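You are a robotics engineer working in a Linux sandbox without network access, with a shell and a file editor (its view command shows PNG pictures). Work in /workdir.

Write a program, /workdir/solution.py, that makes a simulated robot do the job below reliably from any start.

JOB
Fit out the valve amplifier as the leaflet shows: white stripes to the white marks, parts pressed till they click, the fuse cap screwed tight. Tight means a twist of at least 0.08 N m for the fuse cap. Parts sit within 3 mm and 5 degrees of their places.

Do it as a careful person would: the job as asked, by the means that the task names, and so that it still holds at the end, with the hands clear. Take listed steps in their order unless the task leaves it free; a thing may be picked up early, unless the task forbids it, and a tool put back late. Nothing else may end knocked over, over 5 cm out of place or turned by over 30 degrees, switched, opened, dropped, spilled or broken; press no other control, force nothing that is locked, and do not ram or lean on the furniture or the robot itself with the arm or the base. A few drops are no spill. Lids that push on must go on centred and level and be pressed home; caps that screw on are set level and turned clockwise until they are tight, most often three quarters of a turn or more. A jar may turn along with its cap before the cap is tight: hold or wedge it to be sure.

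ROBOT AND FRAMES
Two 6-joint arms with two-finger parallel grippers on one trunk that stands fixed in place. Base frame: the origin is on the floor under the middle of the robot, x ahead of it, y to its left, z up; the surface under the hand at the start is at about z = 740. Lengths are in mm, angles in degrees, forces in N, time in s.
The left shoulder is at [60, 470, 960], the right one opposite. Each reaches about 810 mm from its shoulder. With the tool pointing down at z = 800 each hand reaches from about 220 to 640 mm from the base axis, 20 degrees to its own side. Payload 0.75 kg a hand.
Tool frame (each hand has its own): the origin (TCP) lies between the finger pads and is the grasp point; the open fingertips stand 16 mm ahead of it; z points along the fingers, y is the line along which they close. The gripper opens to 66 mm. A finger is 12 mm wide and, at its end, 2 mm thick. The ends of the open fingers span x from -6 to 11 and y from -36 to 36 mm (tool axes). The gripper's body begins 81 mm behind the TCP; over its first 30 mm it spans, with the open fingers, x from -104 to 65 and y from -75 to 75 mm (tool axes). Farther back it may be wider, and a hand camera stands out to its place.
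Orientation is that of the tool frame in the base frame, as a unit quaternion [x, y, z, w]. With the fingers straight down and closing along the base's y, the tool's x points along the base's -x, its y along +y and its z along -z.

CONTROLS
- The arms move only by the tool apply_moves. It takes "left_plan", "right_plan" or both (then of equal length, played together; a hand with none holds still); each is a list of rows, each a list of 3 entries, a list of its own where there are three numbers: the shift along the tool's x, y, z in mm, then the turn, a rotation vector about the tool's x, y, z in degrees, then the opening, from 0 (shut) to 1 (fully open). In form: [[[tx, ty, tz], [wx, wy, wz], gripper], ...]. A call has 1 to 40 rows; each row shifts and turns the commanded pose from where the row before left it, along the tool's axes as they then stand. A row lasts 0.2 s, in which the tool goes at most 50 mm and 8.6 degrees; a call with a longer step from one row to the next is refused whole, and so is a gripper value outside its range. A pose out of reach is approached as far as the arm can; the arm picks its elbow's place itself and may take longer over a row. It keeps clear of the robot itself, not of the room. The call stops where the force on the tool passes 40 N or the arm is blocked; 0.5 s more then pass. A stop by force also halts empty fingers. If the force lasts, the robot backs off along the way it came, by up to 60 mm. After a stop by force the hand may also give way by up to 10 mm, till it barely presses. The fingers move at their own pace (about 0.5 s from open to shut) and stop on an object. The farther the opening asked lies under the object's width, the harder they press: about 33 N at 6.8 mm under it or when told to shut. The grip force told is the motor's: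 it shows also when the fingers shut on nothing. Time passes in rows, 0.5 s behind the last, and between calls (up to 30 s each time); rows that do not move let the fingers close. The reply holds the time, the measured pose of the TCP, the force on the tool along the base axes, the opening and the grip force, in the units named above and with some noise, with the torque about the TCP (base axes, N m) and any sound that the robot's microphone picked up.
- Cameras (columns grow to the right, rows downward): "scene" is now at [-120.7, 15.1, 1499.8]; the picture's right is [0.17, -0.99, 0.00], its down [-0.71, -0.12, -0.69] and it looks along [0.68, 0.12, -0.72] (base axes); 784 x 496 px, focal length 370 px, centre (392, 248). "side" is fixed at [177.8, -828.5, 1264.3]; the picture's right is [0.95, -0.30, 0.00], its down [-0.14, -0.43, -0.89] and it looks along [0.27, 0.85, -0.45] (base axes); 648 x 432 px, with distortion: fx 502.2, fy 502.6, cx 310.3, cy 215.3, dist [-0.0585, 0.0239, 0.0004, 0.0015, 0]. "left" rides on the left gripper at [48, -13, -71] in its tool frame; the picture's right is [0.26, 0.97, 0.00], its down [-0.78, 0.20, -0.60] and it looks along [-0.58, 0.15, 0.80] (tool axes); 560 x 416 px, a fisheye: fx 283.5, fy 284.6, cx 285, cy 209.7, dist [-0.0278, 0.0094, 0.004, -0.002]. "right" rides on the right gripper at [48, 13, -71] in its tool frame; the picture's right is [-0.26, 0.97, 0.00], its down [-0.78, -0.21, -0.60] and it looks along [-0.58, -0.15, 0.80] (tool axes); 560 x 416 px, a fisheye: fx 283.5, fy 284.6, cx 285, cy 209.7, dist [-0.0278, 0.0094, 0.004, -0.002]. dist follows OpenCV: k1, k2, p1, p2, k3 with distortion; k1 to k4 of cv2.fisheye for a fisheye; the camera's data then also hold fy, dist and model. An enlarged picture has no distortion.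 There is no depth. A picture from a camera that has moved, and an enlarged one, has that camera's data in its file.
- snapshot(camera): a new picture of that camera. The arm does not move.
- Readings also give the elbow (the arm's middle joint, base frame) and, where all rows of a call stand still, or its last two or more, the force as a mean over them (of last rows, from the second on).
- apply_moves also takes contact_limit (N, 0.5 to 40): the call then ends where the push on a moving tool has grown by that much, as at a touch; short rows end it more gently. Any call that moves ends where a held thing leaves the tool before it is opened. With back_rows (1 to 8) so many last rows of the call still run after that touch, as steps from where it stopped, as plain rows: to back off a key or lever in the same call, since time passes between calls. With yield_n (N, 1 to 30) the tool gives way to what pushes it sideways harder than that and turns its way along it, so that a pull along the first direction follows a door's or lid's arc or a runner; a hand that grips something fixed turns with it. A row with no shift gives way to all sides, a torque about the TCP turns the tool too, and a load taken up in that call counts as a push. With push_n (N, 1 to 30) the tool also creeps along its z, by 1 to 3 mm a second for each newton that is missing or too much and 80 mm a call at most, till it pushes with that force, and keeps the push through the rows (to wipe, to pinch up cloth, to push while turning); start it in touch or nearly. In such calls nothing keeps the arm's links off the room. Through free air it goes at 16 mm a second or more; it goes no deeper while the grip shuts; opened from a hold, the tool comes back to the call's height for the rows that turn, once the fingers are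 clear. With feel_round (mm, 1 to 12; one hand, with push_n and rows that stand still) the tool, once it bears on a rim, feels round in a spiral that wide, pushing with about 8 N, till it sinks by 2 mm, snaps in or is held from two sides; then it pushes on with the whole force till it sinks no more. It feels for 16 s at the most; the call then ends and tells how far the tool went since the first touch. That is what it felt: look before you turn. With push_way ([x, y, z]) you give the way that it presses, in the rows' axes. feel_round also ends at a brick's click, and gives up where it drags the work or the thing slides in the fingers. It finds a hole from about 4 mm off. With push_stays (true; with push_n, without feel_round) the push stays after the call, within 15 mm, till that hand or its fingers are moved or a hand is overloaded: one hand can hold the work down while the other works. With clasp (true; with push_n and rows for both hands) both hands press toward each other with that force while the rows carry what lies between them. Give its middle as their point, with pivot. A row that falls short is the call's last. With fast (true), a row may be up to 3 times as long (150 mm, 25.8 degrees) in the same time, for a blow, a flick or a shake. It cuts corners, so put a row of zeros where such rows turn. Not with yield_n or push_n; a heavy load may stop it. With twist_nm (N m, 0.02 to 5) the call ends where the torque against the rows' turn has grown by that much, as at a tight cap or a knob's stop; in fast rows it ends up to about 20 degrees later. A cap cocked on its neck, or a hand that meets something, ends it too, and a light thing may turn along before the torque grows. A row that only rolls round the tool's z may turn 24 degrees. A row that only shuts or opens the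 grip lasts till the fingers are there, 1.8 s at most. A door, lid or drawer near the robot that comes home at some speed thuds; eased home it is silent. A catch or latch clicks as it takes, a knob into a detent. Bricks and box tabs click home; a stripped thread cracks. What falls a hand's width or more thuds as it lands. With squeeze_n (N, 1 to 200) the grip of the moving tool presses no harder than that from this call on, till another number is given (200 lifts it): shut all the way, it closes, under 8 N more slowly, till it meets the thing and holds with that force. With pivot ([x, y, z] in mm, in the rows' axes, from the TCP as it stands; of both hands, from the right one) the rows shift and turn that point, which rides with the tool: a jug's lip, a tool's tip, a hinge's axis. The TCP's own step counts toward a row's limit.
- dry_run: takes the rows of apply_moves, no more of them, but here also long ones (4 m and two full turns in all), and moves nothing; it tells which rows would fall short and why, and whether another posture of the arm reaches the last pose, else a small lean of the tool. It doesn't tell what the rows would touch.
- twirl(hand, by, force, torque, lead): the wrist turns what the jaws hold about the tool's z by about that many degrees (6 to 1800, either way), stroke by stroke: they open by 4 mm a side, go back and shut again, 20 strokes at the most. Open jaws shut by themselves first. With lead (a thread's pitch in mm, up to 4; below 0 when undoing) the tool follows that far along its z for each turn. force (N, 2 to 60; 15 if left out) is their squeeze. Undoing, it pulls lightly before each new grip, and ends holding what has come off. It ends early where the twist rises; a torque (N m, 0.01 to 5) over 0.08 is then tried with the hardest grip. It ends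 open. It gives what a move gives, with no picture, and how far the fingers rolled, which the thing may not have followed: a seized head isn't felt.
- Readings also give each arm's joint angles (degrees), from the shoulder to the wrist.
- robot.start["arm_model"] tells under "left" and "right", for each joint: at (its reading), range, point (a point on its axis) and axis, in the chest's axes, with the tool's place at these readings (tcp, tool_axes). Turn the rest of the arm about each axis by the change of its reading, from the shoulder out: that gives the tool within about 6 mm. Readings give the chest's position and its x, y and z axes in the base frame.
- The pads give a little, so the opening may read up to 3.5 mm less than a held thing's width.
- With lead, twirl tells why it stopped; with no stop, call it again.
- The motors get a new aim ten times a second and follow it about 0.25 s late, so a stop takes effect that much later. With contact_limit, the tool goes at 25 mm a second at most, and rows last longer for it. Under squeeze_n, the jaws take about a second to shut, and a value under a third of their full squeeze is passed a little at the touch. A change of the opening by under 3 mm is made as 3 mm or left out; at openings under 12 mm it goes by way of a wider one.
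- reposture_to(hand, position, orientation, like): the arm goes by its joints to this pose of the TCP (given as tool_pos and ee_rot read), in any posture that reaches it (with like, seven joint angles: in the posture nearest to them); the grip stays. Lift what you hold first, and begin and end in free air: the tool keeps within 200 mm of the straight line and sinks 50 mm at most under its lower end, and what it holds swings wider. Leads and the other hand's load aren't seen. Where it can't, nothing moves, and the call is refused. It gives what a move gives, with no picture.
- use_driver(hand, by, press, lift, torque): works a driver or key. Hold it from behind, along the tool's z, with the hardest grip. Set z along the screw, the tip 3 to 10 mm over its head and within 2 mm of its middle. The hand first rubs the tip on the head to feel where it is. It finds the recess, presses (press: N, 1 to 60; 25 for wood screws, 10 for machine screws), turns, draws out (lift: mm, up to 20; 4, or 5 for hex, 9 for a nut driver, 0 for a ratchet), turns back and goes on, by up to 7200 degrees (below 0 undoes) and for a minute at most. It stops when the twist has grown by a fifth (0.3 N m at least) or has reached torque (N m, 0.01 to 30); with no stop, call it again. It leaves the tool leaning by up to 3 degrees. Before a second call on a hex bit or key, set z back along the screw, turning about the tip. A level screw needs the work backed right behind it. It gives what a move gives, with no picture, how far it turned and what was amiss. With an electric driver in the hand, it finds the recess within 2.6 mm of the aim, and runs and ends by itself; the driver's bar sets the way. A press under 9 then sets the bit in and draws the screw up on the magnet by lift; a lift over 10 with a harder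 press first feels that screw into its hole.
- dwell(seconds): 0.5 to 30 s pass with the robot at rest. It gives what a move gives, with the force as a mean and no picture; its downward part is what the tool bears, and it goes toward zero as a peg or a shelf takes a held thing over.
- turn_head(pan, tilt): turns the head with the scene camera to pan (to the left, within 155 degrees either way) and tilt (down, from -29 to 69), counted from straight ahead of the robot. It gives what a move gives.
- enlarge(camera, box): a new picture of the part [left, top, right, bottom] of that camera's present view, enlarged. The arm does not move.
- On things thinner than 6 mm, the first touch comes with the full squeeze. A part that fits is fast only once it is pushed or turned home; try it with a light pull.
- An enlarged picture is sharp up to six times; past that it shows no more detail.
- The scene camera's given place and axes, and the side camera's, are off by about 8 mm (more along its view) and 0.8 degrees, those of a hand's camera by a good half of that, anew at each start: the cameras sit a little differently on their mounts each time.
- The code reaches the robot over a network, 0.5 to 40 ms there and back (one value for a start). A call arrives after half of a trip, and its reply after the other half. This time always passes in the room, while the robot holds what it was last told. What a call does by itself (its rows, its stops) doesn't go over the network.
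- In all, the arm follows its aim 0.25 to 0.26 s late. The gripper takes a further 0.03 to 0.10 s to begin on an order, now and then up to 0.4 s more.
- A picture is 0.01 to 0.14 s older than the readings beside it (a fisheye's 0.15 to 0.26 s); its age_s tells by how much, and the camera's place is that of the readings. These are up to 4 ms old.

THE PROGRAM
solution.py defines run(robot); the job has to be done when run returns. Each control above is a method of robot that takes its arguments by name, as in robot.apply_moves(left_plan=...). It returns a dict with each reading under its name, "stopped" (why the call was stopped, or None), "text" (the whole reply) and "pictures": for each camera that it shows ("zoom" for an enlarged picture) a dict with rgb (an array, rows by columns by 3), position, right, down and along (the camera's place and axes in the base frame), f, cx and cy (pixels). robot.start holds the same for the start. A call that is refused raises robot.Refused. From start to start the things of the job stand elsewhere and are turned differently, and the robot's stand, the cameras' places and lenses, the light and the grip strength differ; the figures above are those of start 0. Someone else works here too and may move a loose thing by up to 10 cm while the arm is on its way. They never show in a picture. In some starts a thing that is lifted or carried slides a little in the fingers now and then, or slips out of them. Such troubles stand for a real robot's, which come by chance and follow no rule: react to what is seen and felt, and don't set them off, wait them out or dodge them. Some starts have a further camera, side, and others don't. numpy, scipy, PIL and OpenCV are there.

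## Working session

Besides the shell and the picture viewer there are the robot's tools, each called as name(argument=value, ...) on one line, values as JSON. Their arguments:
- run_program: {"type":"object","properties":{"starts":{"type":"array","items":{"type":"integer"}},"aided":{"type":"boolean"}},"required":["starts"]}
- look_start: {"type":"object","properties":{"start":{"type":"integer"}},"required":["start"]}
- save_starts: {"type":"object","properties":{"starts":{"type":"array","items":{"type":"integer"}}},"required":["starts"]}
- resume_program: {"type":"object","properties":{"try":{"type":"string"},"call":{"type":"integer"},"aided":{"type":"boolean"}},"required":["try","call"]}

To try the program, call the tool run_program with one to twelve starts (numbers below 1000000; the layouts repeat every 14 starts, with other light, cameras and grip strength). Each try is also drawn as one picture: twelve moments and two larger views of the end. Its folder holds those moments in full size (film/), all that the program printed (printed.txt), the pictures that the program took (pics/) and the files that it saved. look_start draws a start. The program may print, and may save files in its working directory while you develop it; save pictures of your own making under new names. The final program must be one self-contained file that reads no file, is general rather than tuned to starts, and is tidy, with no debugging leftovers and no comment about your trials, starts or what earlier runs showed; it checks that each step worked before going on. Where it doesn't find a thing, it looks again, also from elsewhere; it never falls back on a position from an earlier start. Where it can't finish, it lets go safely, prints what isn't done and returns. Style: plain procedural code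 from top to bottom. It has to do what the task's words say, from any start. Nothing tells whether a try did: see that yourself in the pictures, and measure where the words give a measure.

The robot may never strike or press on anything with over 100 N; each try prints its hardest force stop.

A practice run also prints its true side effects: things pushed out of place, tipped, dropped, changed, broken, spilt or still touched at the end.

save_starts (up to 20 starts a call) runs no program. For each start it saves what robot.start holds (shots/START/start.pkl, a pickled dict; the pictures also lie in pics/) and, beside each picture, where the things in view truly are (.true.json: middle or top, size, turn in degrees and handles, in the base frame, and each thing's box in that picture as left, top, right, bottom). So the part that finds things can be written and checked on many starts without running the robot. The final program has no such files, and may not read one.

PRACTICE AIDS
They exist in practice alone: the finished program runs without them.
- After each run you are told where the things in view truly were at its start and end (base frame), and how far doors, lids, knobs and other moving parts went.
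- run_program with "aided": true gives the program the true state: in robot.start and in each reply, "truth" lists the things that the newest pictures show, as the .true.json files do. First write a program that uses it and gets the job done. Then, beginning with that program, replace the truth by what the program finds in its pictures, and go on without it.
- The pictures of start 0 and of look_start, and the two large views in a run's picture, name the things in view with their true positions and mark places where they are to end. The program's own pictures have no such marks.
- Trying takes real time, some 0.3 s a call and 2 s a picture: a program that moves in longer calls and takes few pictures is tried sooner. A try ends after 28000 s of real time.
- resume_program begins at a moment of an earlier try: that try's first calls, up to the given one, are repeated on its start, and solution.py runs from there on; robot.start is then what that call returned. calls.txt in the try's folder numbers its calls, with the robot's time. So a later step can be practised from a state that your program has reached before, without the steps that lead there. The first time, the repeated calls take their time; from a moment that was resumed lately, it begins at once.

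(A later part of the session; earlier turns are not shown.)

```bash
cd /workdir; cat src/65_start.py src/70_slide.py src/90_run.py
```

```text
# ---------------------------------------------------------------------------------------------
# Getting the lie of the land
# ---------------------------------------------------------------------------------------------
FOOTPRINT = np.array([(x, y, 0) for x in (-152, 152) for y in (-100, 100)], float)


def begin(robot):
    state.robot, state.heard, state.lenses = robot, "", robot.start["pictures"]
    world.fitted, world.loose, world.refuted, world.trays = [], [], [], []
    for hand in HANDS:
        arms[hand] = Record(offsets=np.zeros(7), mount=MOUNT[hand], trim=np.zeros((2, 6)), opening=OPENING, load=None)
    note(robot.start)
    for hand in HANDS:
        reset_aim(hand)
    follow({hand: paced(hand, [joints(hand), HOME[hand]]) for hand in HANDS})
    note(robot.turn_head(pan=2, tilt=47))
    state.head = told_pose(robot.snapshot(camera="scene")["pictures"]["scene"])


def way_to_go(T, goal):
    return norm(carry(goal, FOOTPRINT) - carry(T, FOOTPRINT), axis=1).max()


def chassis_view(camera, T, points=FOOTPRINT * 1.15):
    view = look(camera, carry(T, points))
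    view.covers += placed(T, bodies(world.fitted))
    return view


def find_chassis():
    """Find the chassis anywhere on the table with the scene camera."""
    view = look("scene", np.array([(x, y, DECK) for x in (230, 760) for y in (-170, 280)]))
    r, g, b = view.rgb.transpose(2, 0, 1)
    red = ((r > 1.7 * g) & (r > 1.7 * b) & (r > 60) & (g < 1.35 * b + 8)).astype(np.uint8)
    red = cv2.morphologyEx(cv2.morphologyEx(red, cv2.MORPH_OPEN, disc(1)), cv2.MORPH_CLOSE, disc(4))
    guesses = [shift(15) @ T for patch in patches(red)[:1] for T in squared(on_level(view, patch, DECK))]
    if not guesses:
        raise Trouble("the chassis is not in view")
    view, found = look("scene", ball(guesses[0][:3, 3], 210)[[0, 1, 3, 4]]), []
    for T in guesses:
        view.covers = view.robot + placed(T, bodies(world.fitted))
        found.append(fit([view], chassis_outline, T, freedom(T, (10, 10, 0), (0, 0, 2)), 4, 2))
    best = max(found, key=lambda f: f.support)
    if best.score < 0.3:
        raise Trouble("the chassis is not in view")
    world.chassis = best.pose
    return view


def check_chassis():
    """Look where the chassis is now; tell by how much it has moved."""
    before = world.chassis
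    found = fit([chassis_view("scene", before)], chassis_outline, before, freedom(before, (6, 6, 0), (0, 0, 2)), 4)
    world.chassis = found.pose
    if found.score < 0.4:
        park(*HANDS)
        find_chassis()
    return way_to_go(before, world.chassis)


def aimed(hand, point, tilt, roll, side):
    """The tool's pose at a point, leaning away from the shoulder."""
    return shift(*point) @ rz(heading(point - SHOULDER[hand])) @ ry(-tilt) @ rx(side) @ DOWN @ rz(roll)


def calibrate():
    """Find the joints' offsets and the cameras' places and colour casts from pictures of the fingers and the chassis."""
    state.gains, greys = dict.fromkeys(("scene", *HANDS), 1), {}
    first = camera_sighting(find_chassis(), chassis_outline, world.chassis, 8, 0.7, 4)
    state.first_chassis, state.sightings, state.calibration = world.chassis, [], np.zeros(29)
    for hand in HANDS:
        for opening in (30, OPENING):
            edges = finger_edges(grip(hand, opening))
            view = look(hand, carry(tool(hand), [(10, -48, 16), (10, 48, 16), (-20, 0, -20), (22, 0, 16)]))
            view.covers = []
            state.sightings.append((hand, None, camera_sighting(view, lambda eye: edges, tool(hand), 4.5, 0.4, 8)))
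            solve_calibration()
        for tilt, roll, side, far in ((25, 0, 0, 170), (25, 130, 0, 190), (50, 20, 25, 190), (15, -130, 0, 190),
                                      (40, -30, -30, 150)):
            T = aimed(hand, world.chassis[:3, 3] - [30, SIDE[hand] * 30, 0], tilt, roll, side) @ shift(-25, 0, -far)
            inward = unit(SHOULDER[hand] - T[:3, 3]) * [1, 1, 0]
            postures = posture(hand, np.array([shift(*inward * d) @ T for d in range(0, 300, 10)]))
            for q in postures[postures[:, 4] > 10][:1]:
                follow({hand: paced(hand, [joints(hand), q])}, 2)
                view = chassis_view(hand, world.chassis)
                seen = camera_sighting(view, chassis_outline, world.chassis, 8, 2.5, 6)
                if seen.score > 0.45:
                    state.sightings.append((hand, arms[hand].motors, seen))
                    greys.setdefault(hand, []).append(table_colour(view, view.camera @ inv(seen.camera)))
                misfits = solve_calibration()
        follow({hand: paced(hand, [joints(hand), HOME[hand]])})
    view = chassis_view("scene", world.chassis)
    seen = camera_sighting(view, chassis_outline, world.chassis, 8, 0.7, 4)
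    if seen.score < 0.4 or way_to_go(inv(first.camera), inv(seen.camera)) > 5 or len(misfits) < 11:
        raise Trouble("the chassis did not stay in view")
    state.head, greys["scene"] = world.chassis @ seen.camera, [table_colour(view, view.camera @ inv(seen.camera))]
    state.gains = {camera: TABLE_GREY / np.median(colours_seen, 0) for camera, colours_seen in greys.items()}


def wanted_kinds():
    kinds = [job.kind for job in JOBS if job not in world.fitted]
    for arm in arms.values():
        if arm.load:
            kinds.remove(arm.load.kind)
    return kinds


def survey():
    """Look the whole table over for the trays, the leaflet and the parts that are still to be fitted."""
    park(*HANDS)
    tiles = [look("scene", np.array([(x, y, LYING) for x in xs for y in ys]))
             for xs in ((240, 540), (510, 830)) for ys in ((200, 570), (-130, 240), (-470, -90))]
    plan = plan_view(tiles, (220, -520), (860, 620))
    find_trays(plan)
    find_leaflet(plan)
    world.loose = find_parts(plan, wanted_kinds(), world.loose)
    map_room()


def look_down(hand, spot, radius, height):
    """A view from the hand's camera, as steeply from above as it gets, of a patch of the table, or None."""
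    eyes = np.array([aimed(hand, spot, tilt, roll, 0) @ shift(-25, 0, -height)
                     for tilt in range(0, 60, 10) for roll in (0, 180)])
    eyes = np.array([along(C[:3, 3], spot - C[:3, 3], C[:3, 0]) for C in eyes @ arms[hand].mount])
    postures = posture(hand, eyes @ inv(arms[hand].mount))
    cost = strain(postures) + (eyes[:, 2, 2] + 1) * 10 + np.nan_to_num(np.abs(postures - joints(hand)).max(1)) / 200
    if not np.isfinite(cost.min()):
        return None
    park(OTHER[hand])
    travel(hand, postures[cost.argmin()], 2)
    return look(hand, ball(spot, radius)[[0, 1, 3, 4]])


def search(kind):
    """Look for a part that the scene camera does not show with the hands' cameras, patch by patch."""
    side, found = 1 if kind.pins or kind is SCREEN else -1, []
    spots = [(x, side * y, LYING) for y in (230, 430, 0, -230, -430) for x in (620, 380)]
    for spot in np.array([world.chassis[:3, 3], *spots]):
        view = look_down("left" if spot[1] > 0 else "right", spot, 170, 250)
        if view:
            found += find_parts(plan_view([view], spot[:2] - 175, spot[:2] + 175, world.loose), [kind])
        if any(map(is_clear, found)):
            break
    if not found:
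        world.refuted = []
        raise Trouble(f"the {kind.name} is not to be seen")
    world.loose.append(max(found, key=lambda part: part.score))
    map_room()


# ---------------------------------------------------------------------------------------------
# Drawing the chassis up to where the hands can work on it from above
# ---------------------------------------------------------------------------------------------
HANDLES = ([((x, y), max(height - 4.5, 11.5), 2 * radius, range(0, 360, 15)) for x, y, radius, height, _ in SOCKETS]
           + [(TRANSFORMER, 26, 50, (90, 270)), (FUSE_HOLDER, 14, 18, range(0, 360, 15))])   # place, height, width, turns


def chassis_goal():
    """Square to the table's front edge, between the trays, with the fuse holder right under a hand."""
    yaw = heading(world.chassis[:3, 0])
    yaw += np.clip(90 * round(yaw / 90) - yaw, -15, 15)
    corners = carry(rz(yaw), FOOTPRINT)
    left, right = (carry(T, TRAY_SOLIDS[0].points)[:, 1] for T in world.trays)
    low, high = right.max() + 16 - corners[:, 1].min(), left.min() - 16 - corners[:, 1].max()
    places = [shift(242 - corners[:, 0].min(), y, DECK) @ rz(yaw)
              for y in np.linspace(min(low, (low + high) / 2), max(high, (low + high) / 2), 30)]
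    reach = lambda T: min(norm(carry(T, (*FUSE_HOLDER, 0))[:2] - SHOULDER[hand][:2]) for hand in HANDS)
    return min(places, key=lambda T: abs(T[1, 3] - 25) + 5 * max(reach(T) - 583, 0))


def handle_options(hand, goal):
    """For each of the chassis' stout features, a hand's best grasps for sliding it to the goal."""
    pull, options = unit(goal[:3, 3] - world.chassis[:3, 3]), []
    for place, height, width, turns in HANDLES:
        rows, holds = grasps([height], range(-56, 57, 8), turns)
        holds = shift(*place) @ holds
        poses = world.chassis @ holds
        cost = (pose_costs(hand, poses, width + 12, [backed(40), lambda T: between(world.chassis, goal, 0.5) @ holds])
                + strain(posture(hand, goal @ holds)) + (rows[:, 1] / 45) ** 2 + 2 * (1 - (poses[:, :3, 1] @ pull) ** 2))
        options += [Record(hold=holds[i], cost=cost[i], width=width, point=carry(poses[i], PAD))
                    for i in np.argsort(cost)[:12:2] if cost[i] < 20]
    return options


def choose_handles(goal):
    """Two grasps, well apart, that share the pull about evenly."""
    pull, pairs = unit(goal[:3, 3] - world.chassis[:3, 3]), []
    for a, b in itertools.product(*(handle_options(hand, goal) for hand in HANDS)):
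        span = b.point - a.point
        if norm(span) > 110:
            couple = np.cross((a.point + b.point) / 2 - world.chassis[:3, 3], pull)[2] / norm(span)
            pairs.append((a.cost + b.cost + 8 * abs(couple) + 400 / norm(span), a, b))
    for _, *pair in sorted(pairs, key=lambda entry: entry[0])[:150]:
        left, right = (posture(hand, world.chassis @ handle.hold) for hand, handle in zip(HANDS, pair))
        if gap(arm_points("left", left, OPENING), arm_solids("right", right, OPENING)) > 30:
            return dict(zip(HANDS, pair))
    return None


def drag(goal):
    """With both hands on the chassis, pull it along by as much force as it turns out to take."""
    start = world.chassis
    holds = {hand: shift(z=-3) @ inv(start) @ tool(hand) for hand in HANDS}
    widths = {hand: arms[hand].width for hand in HANDS}
    first = here = np.array([carry(tool(hand), PAD) for hand in HANDS])
    pulls = np.array([4 * unit(goal[:3, 3] - start[:3, 3])] * 2)
    for _ in range(35):
        left = way_to_go(world.chassis, goal)
        if left < 8 or any(abs(arms[hand].width - widths[hand]) > 4 for hand in HANDS):
            break
        want, plans = between(world.chassis, goal, min(1, 22 / left)), {}
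        for hand, pull in zip(HANDS, pulls):
            path = line(hand, world.chassis @ holds[hand], want @ holds[hand], 8)
            plans[hand] = rows_along(hand, path, [jacobian(hand, q, PAD)[:, :3] @ pull for q in path])
        play(plans, 0)
        wanted = carry(want @ inv(world.chassis), here)
        here = np.array([carry(tool(hand), PAD) for hand in HANDS])
        pulls += 0.11 * (wanted - here) * [1, 1, 0]
        pulls *= np.minimum(1, 20 / norm(pulls, axis=1))[:, None]
        turn = rz(heading(here[1] - here[0]) - heading(first[1] - first[0]))
        world.chassis = shift(*here.mean(0)[:2]) @ turn @ shift(*-first.mean(0)[:2]) @ start
    play({hand: rows_along(hand, line(hand, tool(hand), world.chassis @ holds[hand], 8)) for hand in HANDS})


def slide_chassis(goal):
    for _ in range(5):
        if way_to_go(world.chassis, goal) < 22:
            return
        map_room()
        stops = (between(world.chassis, goal, share) for share in (1, 0.6, 0.3))
        stop, handles = next(((T, h) for T in stops for h in [choose_handles(T)] if h), (None, None))
        if not handles:
            raise Trouble("there is no hold on the chassis")
        for hand, handle in handles.items():
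            arms[hand].opening = handle.width + 12
            travel(hand, posture(hand, world.chassis @ handle.hold @ shift(z=-40)))
            straight(hand, world.chassis @ handle.hold, 8)
            settle_at(hand, world.chassis @ handle.hold, PAD, 1.5)
        for hand in HANDS:
            grip(hand, 0)
        if all(arms[hand].width > handle.width - 6 for hand, handle in handles.items()):
            drag(stop)
        for hand, handle in handles.items():
            grip(hand, handle.width + 14)
        map_room()
        for hand in HANDS:
            withdraw(hand)
        park(*HANDS)
        check_chassis()


# ---------------------------------------------------------------------------------------------
# The job, in the leaflet's order: the part, its place, the height of its foot when it is home
# and the heights above that at which it has to pass a rim.
# ---------------------------------------------------------------------------------------------
STEPS = ([(COVER, TRANSFORMER, 0, (51, 40)), (FUSE, FUSE_HOLDER, 0, (20,)), (CAP, FUSE_HOLDER, 12, (20,))]
         + [(CAPACITOR, place, 0, (12,)) for place in CLAMPS]
         + [(SMALL, socket[:2], 12.7, (10,)) for socket in SOCKETS[:2]] + [(BROWN, SOCKETS[4][:2], 17, (14,))]
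         + [(SCREEN, socket[:2], 0, (69, 13)) for socket in SOCKETS[:2]]
         + [(LARGE, socket[:2], 17, (14,)) for socket in SOCKETS[2:4]]
         + [(kind, SHAFTS[i], 3, (13,)) for kind, i in ((BLACK_KNOB, 1), (GREY_KNOB, 0), (GREY_KNOB, 2))])
JOBS = [Record(kind=kind, pose=shift(*place, z), rims=rims, stop=6 * (kind is CAP), clicks=kind not in (COVER, FUSE, CAP))
        for kind, place, z, rims in STEPS]


def get_bearings():
    for attempt in range(3):
        try:
            calibrate()
            return survey()
        except Exception as trouble:
            print(f"Trouble: {trouble}.")
            follow({hand: paced(hand, [joints(hand), HOME[hand]]) for hand in HANDS})
    raise Trouble("the chassis and its trays are not to be seen")


def clear_the_way(goal):
    """Move the parts that the chassis would push along."""
    stand, way = (hull(np.vstack([carry(T, FOOTPRINT + z * Z) for T in poses for z in (50, -50)]))
                  for poses in ([world.chassis], [world.chassis, goal]))
    for part in list(world.loose):
        points = carry(part.pose, part.kind.points)
        if gap(points, [way]) < min(8, gap(points, [stand]) - 4) and best_pick([part], picks_to_move):
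            set_down(pick_up([part], picks_to_move).hand, keep_off=[way])


def draw_up(tolerance):
    """Bring the chassis to where the hands can work on it, if it is farther off than that."""
    goal = chassis_goal()
    if way_to_go(world.chassis, goal) > tolerance:
        clear_hands()
        clear_the_way(goal)
        slide_chassis(goal)
        survey()


def clear_hands(keep=False):
    """Take the hands off whatever they are at and park them; they may keep a part that is ready to be fitted."""
    for hand, arm in arms.items():
        if not arm.load or arm.width < max(arm.load.width - 6, 1):
            arm.load = None
            grip(hand, arm.width + 12)
    for hand, arm in sorted(arms.items(), key=lambda item: item[1].load is not None):
        for _ in range(3):
            if clearance(arm_points(hand, joints(hand), arm.width, arm.load)[None])[0] < 12:
                withdraw(hand, 35)
        if arm.load and not (keep and 0 < arm.load.tries < TRIES):
            set_down(hand)
        park(hand)


def persist(step, *arguments):
    """Do a step; after a trouble, clear the hands, look everything over and try again."""
    for attempt in range(8):
        try:
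            if attempt:
                clear_hands(keep=True)
                moved = check_chassis()
                survey()
                if moved > 30 and step is not draw_up:
                    draw_up(60)
            return step(*arguments)
        except Exception as trouble:
            print(f"Trouble: {trouble}.")
    raise Trouble("a step failed again and again")


def run(robot):
    undone = [f"the {job.kind.name} is not fitted" for job in JOBS]
    undone.insert(3, "the fuse cap is not screwed tight")
    try:
        begin(robot)
        get_bearings()
        persist(draw_up, 30)
        for job in JOBS:
            for step in [fit_part] + [tighten] * (job.kind is CAP):
                persist(step, job)
                undone.pop(0)
    except Exception as trouble:
        print(f"Giving up: {trouble}.")
    for _ in range(3):
        try:
            clear_hands()
            break
        except Exception as trouble:
            print(f"Trouble: {trouble}.")
    print("Not done: " + "; ".join(undone) + "." if undone else "The amplifier is fitted out.")
```

```bash
cd /workdir; cat src/75_pick.py
```

```text
# ---------------------------------------------------------------------------------------------
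# Picking parts up, looking them over, passing them on and setting them down
# ---------------------------------------------------------------------------------------------
TURNS = np.arange(0, 360, 0.5)
CLEAR = 0.18


def part_view(camera, kind, T, border):
    return look(camera, ball(middle_of(kind, T), np.hypot(kind.radius, kind.height / 2) + border))


def stripe_signs(view, kind, T):
    """For each turn of a valve at T about its axis, how clearly the view shows its stripe there, or NaN where it
    doesn't show that side. The stripe is an even, pale bar; a gleam on the base fades towards its edges."""
    out, side = (np.column_stack([sin(TURNS + a), -cos(TURNS + a), 0 * TURNS]) for a in (0, 90))
    (radius, _), (_, neck), *_ = kind.profile
    middles = np.array([(radius + 0.3) * out + z * Z for z in np.linspace(0.2, 0.8, 9) * neck])
    facing = (unit((carry(inv(T), view.camera[:3, 3]) - middles[4]) * [1, 1, 0]) * out).sum(1) > 0.5
    points = carry(T, middles + np.linspace(-3.1, 3.1, 7)[:, None, None, None] * side)
    light = np.log(sample(view.rgb, project(view, points)).min(-1) + 15)
    fading = np.ptp(light[2:5], axis=0) + np.maximum(light[[1, 5]] - light[[0, 6]], 0).mean(0)
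    steps = light[2:5].min(0) - light[[1, 5]].mean(0) - fading
    covered = hidden(points[::3].reshape(-1, 3), view.camera[:3, 3], view.covers, 0.5).reshape(3, 9, -1).any(0)
    clarity = np.sort(np.where(covered | ~inside(view, project(view, points[3])), -9, steps), 0)[-3]
    return np.where(facing & (clarity > -9), np.maximum(clarity, 0), np.nan)


def pin_signs(view, kind, T):
    """For each turn of a valve at T about its axis, how clearly the view shows the gleam of its pins there."""
    holes, step = (SMALL_PINS, 0.3) if kind is SMALL else (LARGE_PINS, 0.345)
    pins = np.array([(x, y, -z * kind.pins) for x, y in holes for z in (0.2, 0.35, 0.5, 0.65)])
    across = np.outer(np.arange(-6, 7) * step, unit(np.cross(Z, carry(inv(T), view.camera[:3, 3]))))
    points = carry(np.array([rz(turn) for turn in TURNS]), pins)[:, :, None] + across
    light = np.log(sample(view.rgb, project(view, carry(T, points))).mean(-1) + 15)
    ridge = light[..., 4:9] - np.maximum(light[..., :5], light[..., 8:])
    return np.clip(ridge.reshape(len(TURNS), 4, 4, 5).mean(2), -0.3, 0.6).mean(1).max(1)


def stripe_turn(signs):
    """The turn at which some views show the stripe, and in how many of them; if in none, where they saw least."""
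    seen, signs = np.isfinite(signs), np.nan_to_num(signs)
    near = maximum_filter1d(signs, 21, mode="wrap")
    if near.max() < CLEAR:
        return TURNS[gaussian_filter1d(seen.any(0) + 0.01 * seen.sum(0), 20, mode="wrap").argmin()], 0
    best = np.argmax((near * (near >= CLEAR)).sum(0) + 0.01 * signs.sum(0))
    weights = np.maximum(signs - 0.5 * near, 0).sum(0)[(np.arange(-20, 21) + best) % len(TURNS)]
    return TURNS[best] + np.linspace(-10, 10, 41) @ weights / weights.sum(), (near[:, best] >= CLEAR).sum()


def fuse_in_stand(view, T):
    """The fuse as it fits the view in its stand near T, which shows better than the fuse does."""
    _, _, outer, inner, height = FUSE_STAND[0]
    edges = stand_edges(0, 0, outer, inner, height, 1.5)
    T = fit([view], lambda eye: edges, T, freedom(T, (6, 6, 1.5), (0, 0, 0)), 5).pose
    view.covers += placed(T, [drum(inner, 0, height - 2)])
    fuse = matched(view, FUSE, "standing", T, 0, 0.4, 0.3)
    fuse.score += 0.45 * (fuse.edges > 0.25)
    return fuse


def close_matches(view, part):
    """The part as it fits a close view about where it was: as it lay, the other way round and, if a knob, turned."""
    kind, T = part.kind, part.pose
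    if kind is FUSE and part.stance == "standing" and near_stand(FUSE, T):
        return [fuse_in_stand(view, shift(*T[:2, 3], MAT))]
    rise, found = 7 if on_deck(kind, T) else 3, []
    other_way = {"lying": "lying", "standing": "inverted", "inverted": "standing"}[part.stance]
    for stance, T in ((part.stance, T), (other_way, flipped(kind, T))):
        if stance in sum(STANCES[kind], []):
            found.append(matched(view, kind, stance, T, 5, 6, rise))
            turns = range(10, 360, 10) if kind in KNOBS and stance == "standing" else ()
            found += [matched(view, kind, stance, pose @ rz(turn), 0, 1, 1) for pose in [found[-1].pose] for turn in turns]
    return found


def look_closely(hand, part):
    """Measure a loose part's pose with the hand's camera. If it doesn't show clearly where it was, look round
    there, then also from higher up. Tell whether it was in place."""
    kind, middle = part.kind, middle_of(part.kind, part.pose)
    others = [other for other in world.loose if other is not part]
    view = part_view(hand, kind, part.pose, 30)
    view.covers += chassis_solids() + bodies(others)
    found = close_matches(view, part)
    for higher in (False, True):
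        if any(map(is_clear, found)):
            break
        view = look_down(hand, middle, 160, 240) if higher else look(hand, ball(middle, 120))
        plan = view and plan_view([view], middle[:2] - 160, middle[:2] + 160, others)
        for other in likeliest(candidates(plan, kind, sum(STANCES[kind], []), 6), [kind], others) if plan else ():
            other.score *= 0.85
            found.append(other)
    best = max(found, key=lambda guess: guess.edges * guess.score)
    if best.score < 0.25:
        world.loose.remove(part)
        world.refuted.append(part)
        raise Trouble(f"the {kind.name} is not where it was")
    swing = angle(best.pose[:3, 2], part.pose[:3, 2])
    part.stance, part.pose = best.stance, best.pose
    return norm(middle_of(kind, best.pose) - middle) < 12 and min(swing, 180 - swing) < 20


def load_seen(hand, views):
    """The load's pose in the hand as some views show it, and the score of that."""
    load, T = arms[hand].load, tool(hand)
    twists = np.vstack([freedom(T @ shift(*PAD), (3, 0.5, 3), (0.8, 5, 0.8)),
                        freedom(T @ load.pose, (0, 0, 0), (0, 0, 4 * (load.kind in KNOBS)))])
    found = fit(views, load.kind.outline, T @ load.pose, twists, 4)
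    return inv(T) @ found.pose, found.score


def differs(kind, A, B, slide, swing):
    return norm(middle_of(kind, A) - middle_of(kind, B)) > slide or angle(A[:3, 2], B[:3, 2]) > swing


def lies_as_it_did(hand):
    """Measure the load anew with its hand's camera; tell whether that shows it much as before."""
    check_hold(hand)
    load = arms[hand].load
    view = part_view(hand, load.kind, tool(hand) @ load.pose, 12)
    pose, score = load_seen(hand, [view])
    same = score > load.score - 0.15 and not differs(load.kind, pose, load.pose, 6, 8)
    load.pose, load.score, load.view = pose if score > 0.25 else load.pose, score, view
    return same


def between_pads(kind, pose):
    """A part's pose in the hand, brought into line with the pads."""
    middle = pose[:3, 3] + pose[:3, 2] * ((PAD - pose[:3, 3]) @ pose[:3, 2])
    if kind is COVER:
        square = np.cross(pose[:3, 0], Y * np.sign(pose[1, 0]))
    else:
        square = np.cross(pose[:3, 2], pose[:3, 2] * [1, 0, 1])
    return shift(*middle * [1, 0, 1]) @ turned(np.degrees(square)) @ shift(*-middle) @ pose


def close_on(hand, kind, T, width):
    """Shut the fingers on the part at T; it is then the hand's load."""
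    if not max(width - 6, 1) < grip(hand, 0) < width + 2.5:
        return False
    pose = between_pads(kind, inv(tool(hand)) @ T)
    arms[hand].load = Record(kind=kind, pose=pose, width=arms[hand].width, tries=0, score=0)
    return True


def approach(hand, T):
    """A posture from which the hand's camera sees the place of a grasp at T."""
    for back, up in ((65, 0), (45, 25), (25, 40), (40, 0), (25, 0)):
        q = posture(hand, shift(z=up) @ T @ shift(z=-back), 2)
        if np.abs(q - posture(hand, T, 0)).max() < 60:
            return q
    raise Trouble("a place is out of reach")


def pick_up(parts, choose):
    """Pick up the part that is easiest to get; choose(hand, part) tells the ways of doing so."""
    option = best_pick(parts, choose)
    if not option:
        raise Trouble(f"there is no grasp on the {parts[0].kind.name}")
    hand, part = option.hand, option.part
    park(OTHER[hand])
    for _ in range(4):
        arms[hand].opening = OPENING
        travel(hand, approach(hand, part.pose @ option.hold), 2)
        in_place = look_closely(hand, part)
        option = best_pick([part], lambda taker, _: choose(hand, part) if taker == hand else [])
        if not option:
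            raise Trouble(f"there is no grasp on the {part.kind.name}")
        goal = part.pose @ option.hold
        step = inv(tool(hand)) @ goal
        if in_place and np.abs(posture(hand, goal) - joints(hand)).max() < 45 and norm(turn_of(step)) < 25 and norm(step[:3, 3]) < 95:
            break
    else:
        travel(hand, approach(hand, goal))
    arms[hand].opening = option.opening
    straight(hand, goal @ shift(z=-24))
    straight(hand, goal, 5)
    settle_at(hand, goal, PAD, 1, 3)
    world.loose.remove(part)
    map_room()
    held = close_on(hand, part.kind, part.pose, option.width)
    if not held or part.kind is FUSE:
        world.refuted.append(part)
    if not held:
        grip(hand, option.opening)
        straight(hand, goal @ shift(z=-24))
        raise Trouble(f"the grasp on the {part.kind.name} missed")
    straight(hand, shift(z=30) @ goal, 6)
    check_hold(hand)
    return option


def check_hold(hand):
    if arms[hand].width < arms[hand].load.width - 6 or arms[hand].width < 1:
        name, arms[hand].load = arms[hand].load.kind.name, None
        raise Trouble(f"the {name} slipped out of the hand")


def show(hand, point, facing):
    """Hold a point of the load up with a direction of it (both in the tool's frame) towards the scene camera;
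    tell the view and the load's pose in it, if the arm can do that."""
    eye, arm = state.head[:3, 3], arms[hand]
    places = [(x, -SIDE[hand] * y, z) for x in (260, 360) for y in (90, 220) for z in (1000, 1100)]
    poses = np.array([along(place, eye - place, Z) @ rz(spin) for place in np.array(places) for spin in range(0, 360, 15)])
    poses = poses @ inv(along(point, facing, np.roll(facing, 1) + 0.1))
    q = posture(hand, poses)
    cost = strain(q) + np.nan_to_num(np.abs(q - joints(hand)).max(1)) / 40 + norm(poses[:, :3, 3] - eye, axis=1) / 150
    other = arm_solids(OTHER[hand], joints(OTHER[hand]), OPENING)
    for i in np.argsort(cost)[:min(40, np.isfinite(cost).sum())]:
        points = arm_points(hand, q[i], arm.width, arm.load)
        if (clearance(points[None])[0] >= 20 and gap(points, other) > 40 and points[:-len(FOREARM_POINTS), 0].min() > 80
                and not hidden(ball(carry(poses[i], point), 20), eye, forearm_solids(hand, q[i]) + other).any()):
            travel(hand, q[i], 2)
            T = tool(hand) @ arm.load.pose
            view = part_view("scene", arm.load.kind, T, 18)
            found = fit([view], arm.load.kind.outline, T, freedom(frame(carry(T, Z * 20)), (3, 3, 3), (1.5, 1.5, 1.5)), 4)
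            return Record(view=view, pose=found.pose, score=found.score)
    return None


def show_side(hand, side):
    load = arms[hand].load
    return show(hand, carry(load.pose, 10 * Z), load.pose[:3, :3] @ (sin(side), -cos(side), -0.2))


def find_stripe(hand, sides, needed, shown=(), signs=()):
    """Show the scene camera sides of the held valve till so many views show its stripe; if none does, go by its pins."""
    load, sides, shown = arms[hand].load, list(sides), list(shown)
    signs = [np.full(len(TURNS), np.nan), *signs, *(stripe_signs(s.view, load.kind, s.pose) for s in shown)]
    turn, views = stripe_turn(signs)
    while sides and views < needed:
        side = min(sides, key=lambda side: abs(wrap(side - turn)))
        sides.remove(side)
        new = (not views or abs(wrap(side - turn)) < 70) and show_side(hand, side)
        if new:
            shown.append(new)
            signs.append(stripe_signs(new.view, load.kind, new.pose))
            turn, views = stripe_turn(signs)
    if not views and shown:
        turn = TURNS[sum(pin_signs(s.view, load.kind, s.pose) for s in shown).argmax()]
    load.pose = load.pose @ rz(turn)
    return views > 0


def find_load(hand):
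    """Find the load anew with the scene camera: it may have swung between the pads or lie the other way round."""
    load, pad = arms[hand].load, tool(hand) @ shift(*PAD)
    view = look("scene", ball(pad[:3, 3], load.kind.height))
    guesses = [pad @ ry(swing) @ shift(*-PAD) @ load.pose for swing in range(0, 360, 12)]
    found = [fit([view], load.kind.outline, T, freedom(pad, (6, 3, 6), (1.5, 5, 1.5)), 3)
             for T in guesses + [tool(hand) @ flipped(load.kind, load.pose)]]
    best = max(found, key=lambda f: f.support * (1 - 0.25 / max(f.score, 0.01)))
    load.pose = between_pads(load.kind, inv(tool(hand)) @ best.pose)


def end_is_closed(view, T):
    """Whether the upper end of the screen at T is evenly lit, as the inside of a tube is not."""
    points = carry(T, np.vstack([ring_points(r, SCREEN.height, 24) for r in (3, 6, 9, 12, 14)]))
    light = np.log(sample(view.rgb, project(view, points)).mean(-1) + 10)
    return np.ptp(np.percentile(light, (5, 95))) < 0.3


def look_over(hand):
    """Find out just how a long part lies in the hand that picked it up."""
    load = arms[hand].load
    for _ in range(2):
        lies_as_it_did(hand)
        signs = [stripe_signs(load.view, load.kind, tool(hand) @ load.pose)] if load.kind.pins else []
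        ahead = unit(Z - load.pose[:3, 2] * load.pose[2, 2])
        sides = list(heading(ahead @ load.pose[:3, :3]) + np.array([45, 135, 0, 180, 90]))
        shown = None
        while sides and not shown:
            shown = show_side(hand, sides.pop(0))
        if not shown or shown.score > 0.47:
            break
        find_load(hand)
    if load.kind.pins:
        find_stripe(hand, sides, 1, [shown] * bool(shown), signs)
    if load.kind is SCREEN:
        shown = show(hand, carry(load.pose, Z * SCREEN.height), unit(load.pose[:3, 2] + 0.7 * ahead))
        if not shown:
            raise Trouble("the screen can't be shown to the camera")
        if not end_is_closed(shown.view, shown.pose):
            load.pose = flipped(SCREEN, load.pose)


def hand_over(giver, plan):
    """Pass the load, which is at the meeting place, to the other hand."""
    taker, load = OTHER[giver], arms[giver].load
    T = tool(giver) @ load.pose
    arms[taker].opening = plan.opening
    travel(taker, posture(taker, T @ shift(z=55) @ plan.hold, 0), 2)
    check_hold(giver)
    T = tool(giver) @ load.pose
    found = fit([part_view(taker, load.kind, T, 15)], load.kind.outline, T,
                freedom(T @ shift(z=load.kind.height / 2), (3, 3, 2), (1.5, 1.5, 0)), 4)
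    T = found.pose if found.score > 0.25 else T
    straight(taker, T @ plan.hold, 6)
    settle_at(taker, T @ plan.hold, PAD, 1, 3)
    if not close_on(taker, load.kind, T, plan.width):
        grip(taker, plan.opening)
        straight(taker, T @ shift(z=55) @ plan.hold)
        raise Trouble(f"the {load.kind.name} was not taken over")
    arms[giver].load = None
    grip(giver, load.width + 14)
    straight(giver, tool(giver) @ shift(z=-60), 12, 0)
    park(giver)


def pass_on(giver, job):
    """Pass the load into a grasp with which the other hand can fit it; tell whether there was a way."""
    for _ in range(3):
        if job.kind in LONG:
            look_over(giver)
        plan = plan_handover(giver, job)
        if not plan:
            return False
        travel(giver, posture(giver, plan.pose), 2)
        if lies_as_it_did(giver):
            break
    hand_over(giver, plan)
    return True


def set_down(hand, job=None, keep_off=()):
    """Set the load down clear of some solids, and if for a job, where it is easy to take for that."""
    load = arms[hand].load
    tilt = angle(load.pose[:3, 2], -Z)
    stance = "lying" if load.kind in LONG + [FUSE] or 60 < tilt < 135 else "standing" if tilt < 90 else "inverted"
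    rest = best_rest(hand, stance, job, keep_off)
    goal = rest @ inv(load.pose)
    travel(hand, posture(hand, shift(z=25) @ goal, 0))
    straight(hand, shift(z=3) @ goal, 6)
    straight(hand, shift(z=-1.2) @ goal, 2)
    arms[hand].load = None
    world.loose.append(Record(kind=load.kind, stance=stance, pose=rest, edges=0, score=1))
    grip(hand, load.width + 13)
    withdraw(hand)
    map_room()
    if stance == "lying" and rest[2, 2] > 0.1:
        survey()


def roll_aside(part, way):
    """Push a lying part sideways with shut fingertips."""
    hand = min(HANDS, key=lambda hand: best_push(hand, part, way)[1])
    park(OTHER[hand])
    arms[hand].opening = OPENING
    travel(hand, approach(hand, best_push(hand, part, way)[0]), 2)
    in_place = look_closely(hand, part)
    start, cost = best_push(hand, part, way)
    if in_place and cost < 30:
        grip(hand, 0, 8)
        travel(hand, posture(hand, shift(z=25) @ start, 0))
        straight(hand, start, 5)
        settle_at(hand, start, TIP, 1, 3)
        straight(hand, shift(*way + 3 * unit(way)) @ start, 1.5)
        withdraw(hand)
        survey()


def make_room(parts, choose):
    """If it is hard to pick up any of the parts, move a neighbour away, or roll one of them clear."""
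    option = best_pick(parts, choose)
    cost = option.cost if option else 45
    distance = lambda other: min(norm(other.pose[:3, 3] - part.pose[:3, 3]) for part in parts)
    for other in sorted(world.loose, key=distance) if cost > 12 else ():
        if other.kind not in (FUSE, parts[0].kind) and distance(other) < 220:
            freed = best_pick(parts, choose, other)
            if freed and freed.cost < cost - 5 and best_pick([other], picks_to_move):
                hand = pick_up([other], picks_to_move).hand
                return set_down(hand, keep_off=[drum(170, TABLE, DECK, freed.part.pose[:2, 3])])
    for part, distance in itertools.product(parts, (12, -12, 24, -24)) if cost > 20 else ():
        way = distance * unit(np.cross(Z, part.pose[:3, 2]))
        rolled = Record(**{**vars(part), "pose": shift(*way) @ part.pose})
        freed = part.stance == "lying" and best_pick([rolled], choose, part)
        if freed and freed.cost < cost - 6 and min(best_push(hand, part, way)[1] for hand in HANDS) < 20:
            return roll_aside(part, way)
```

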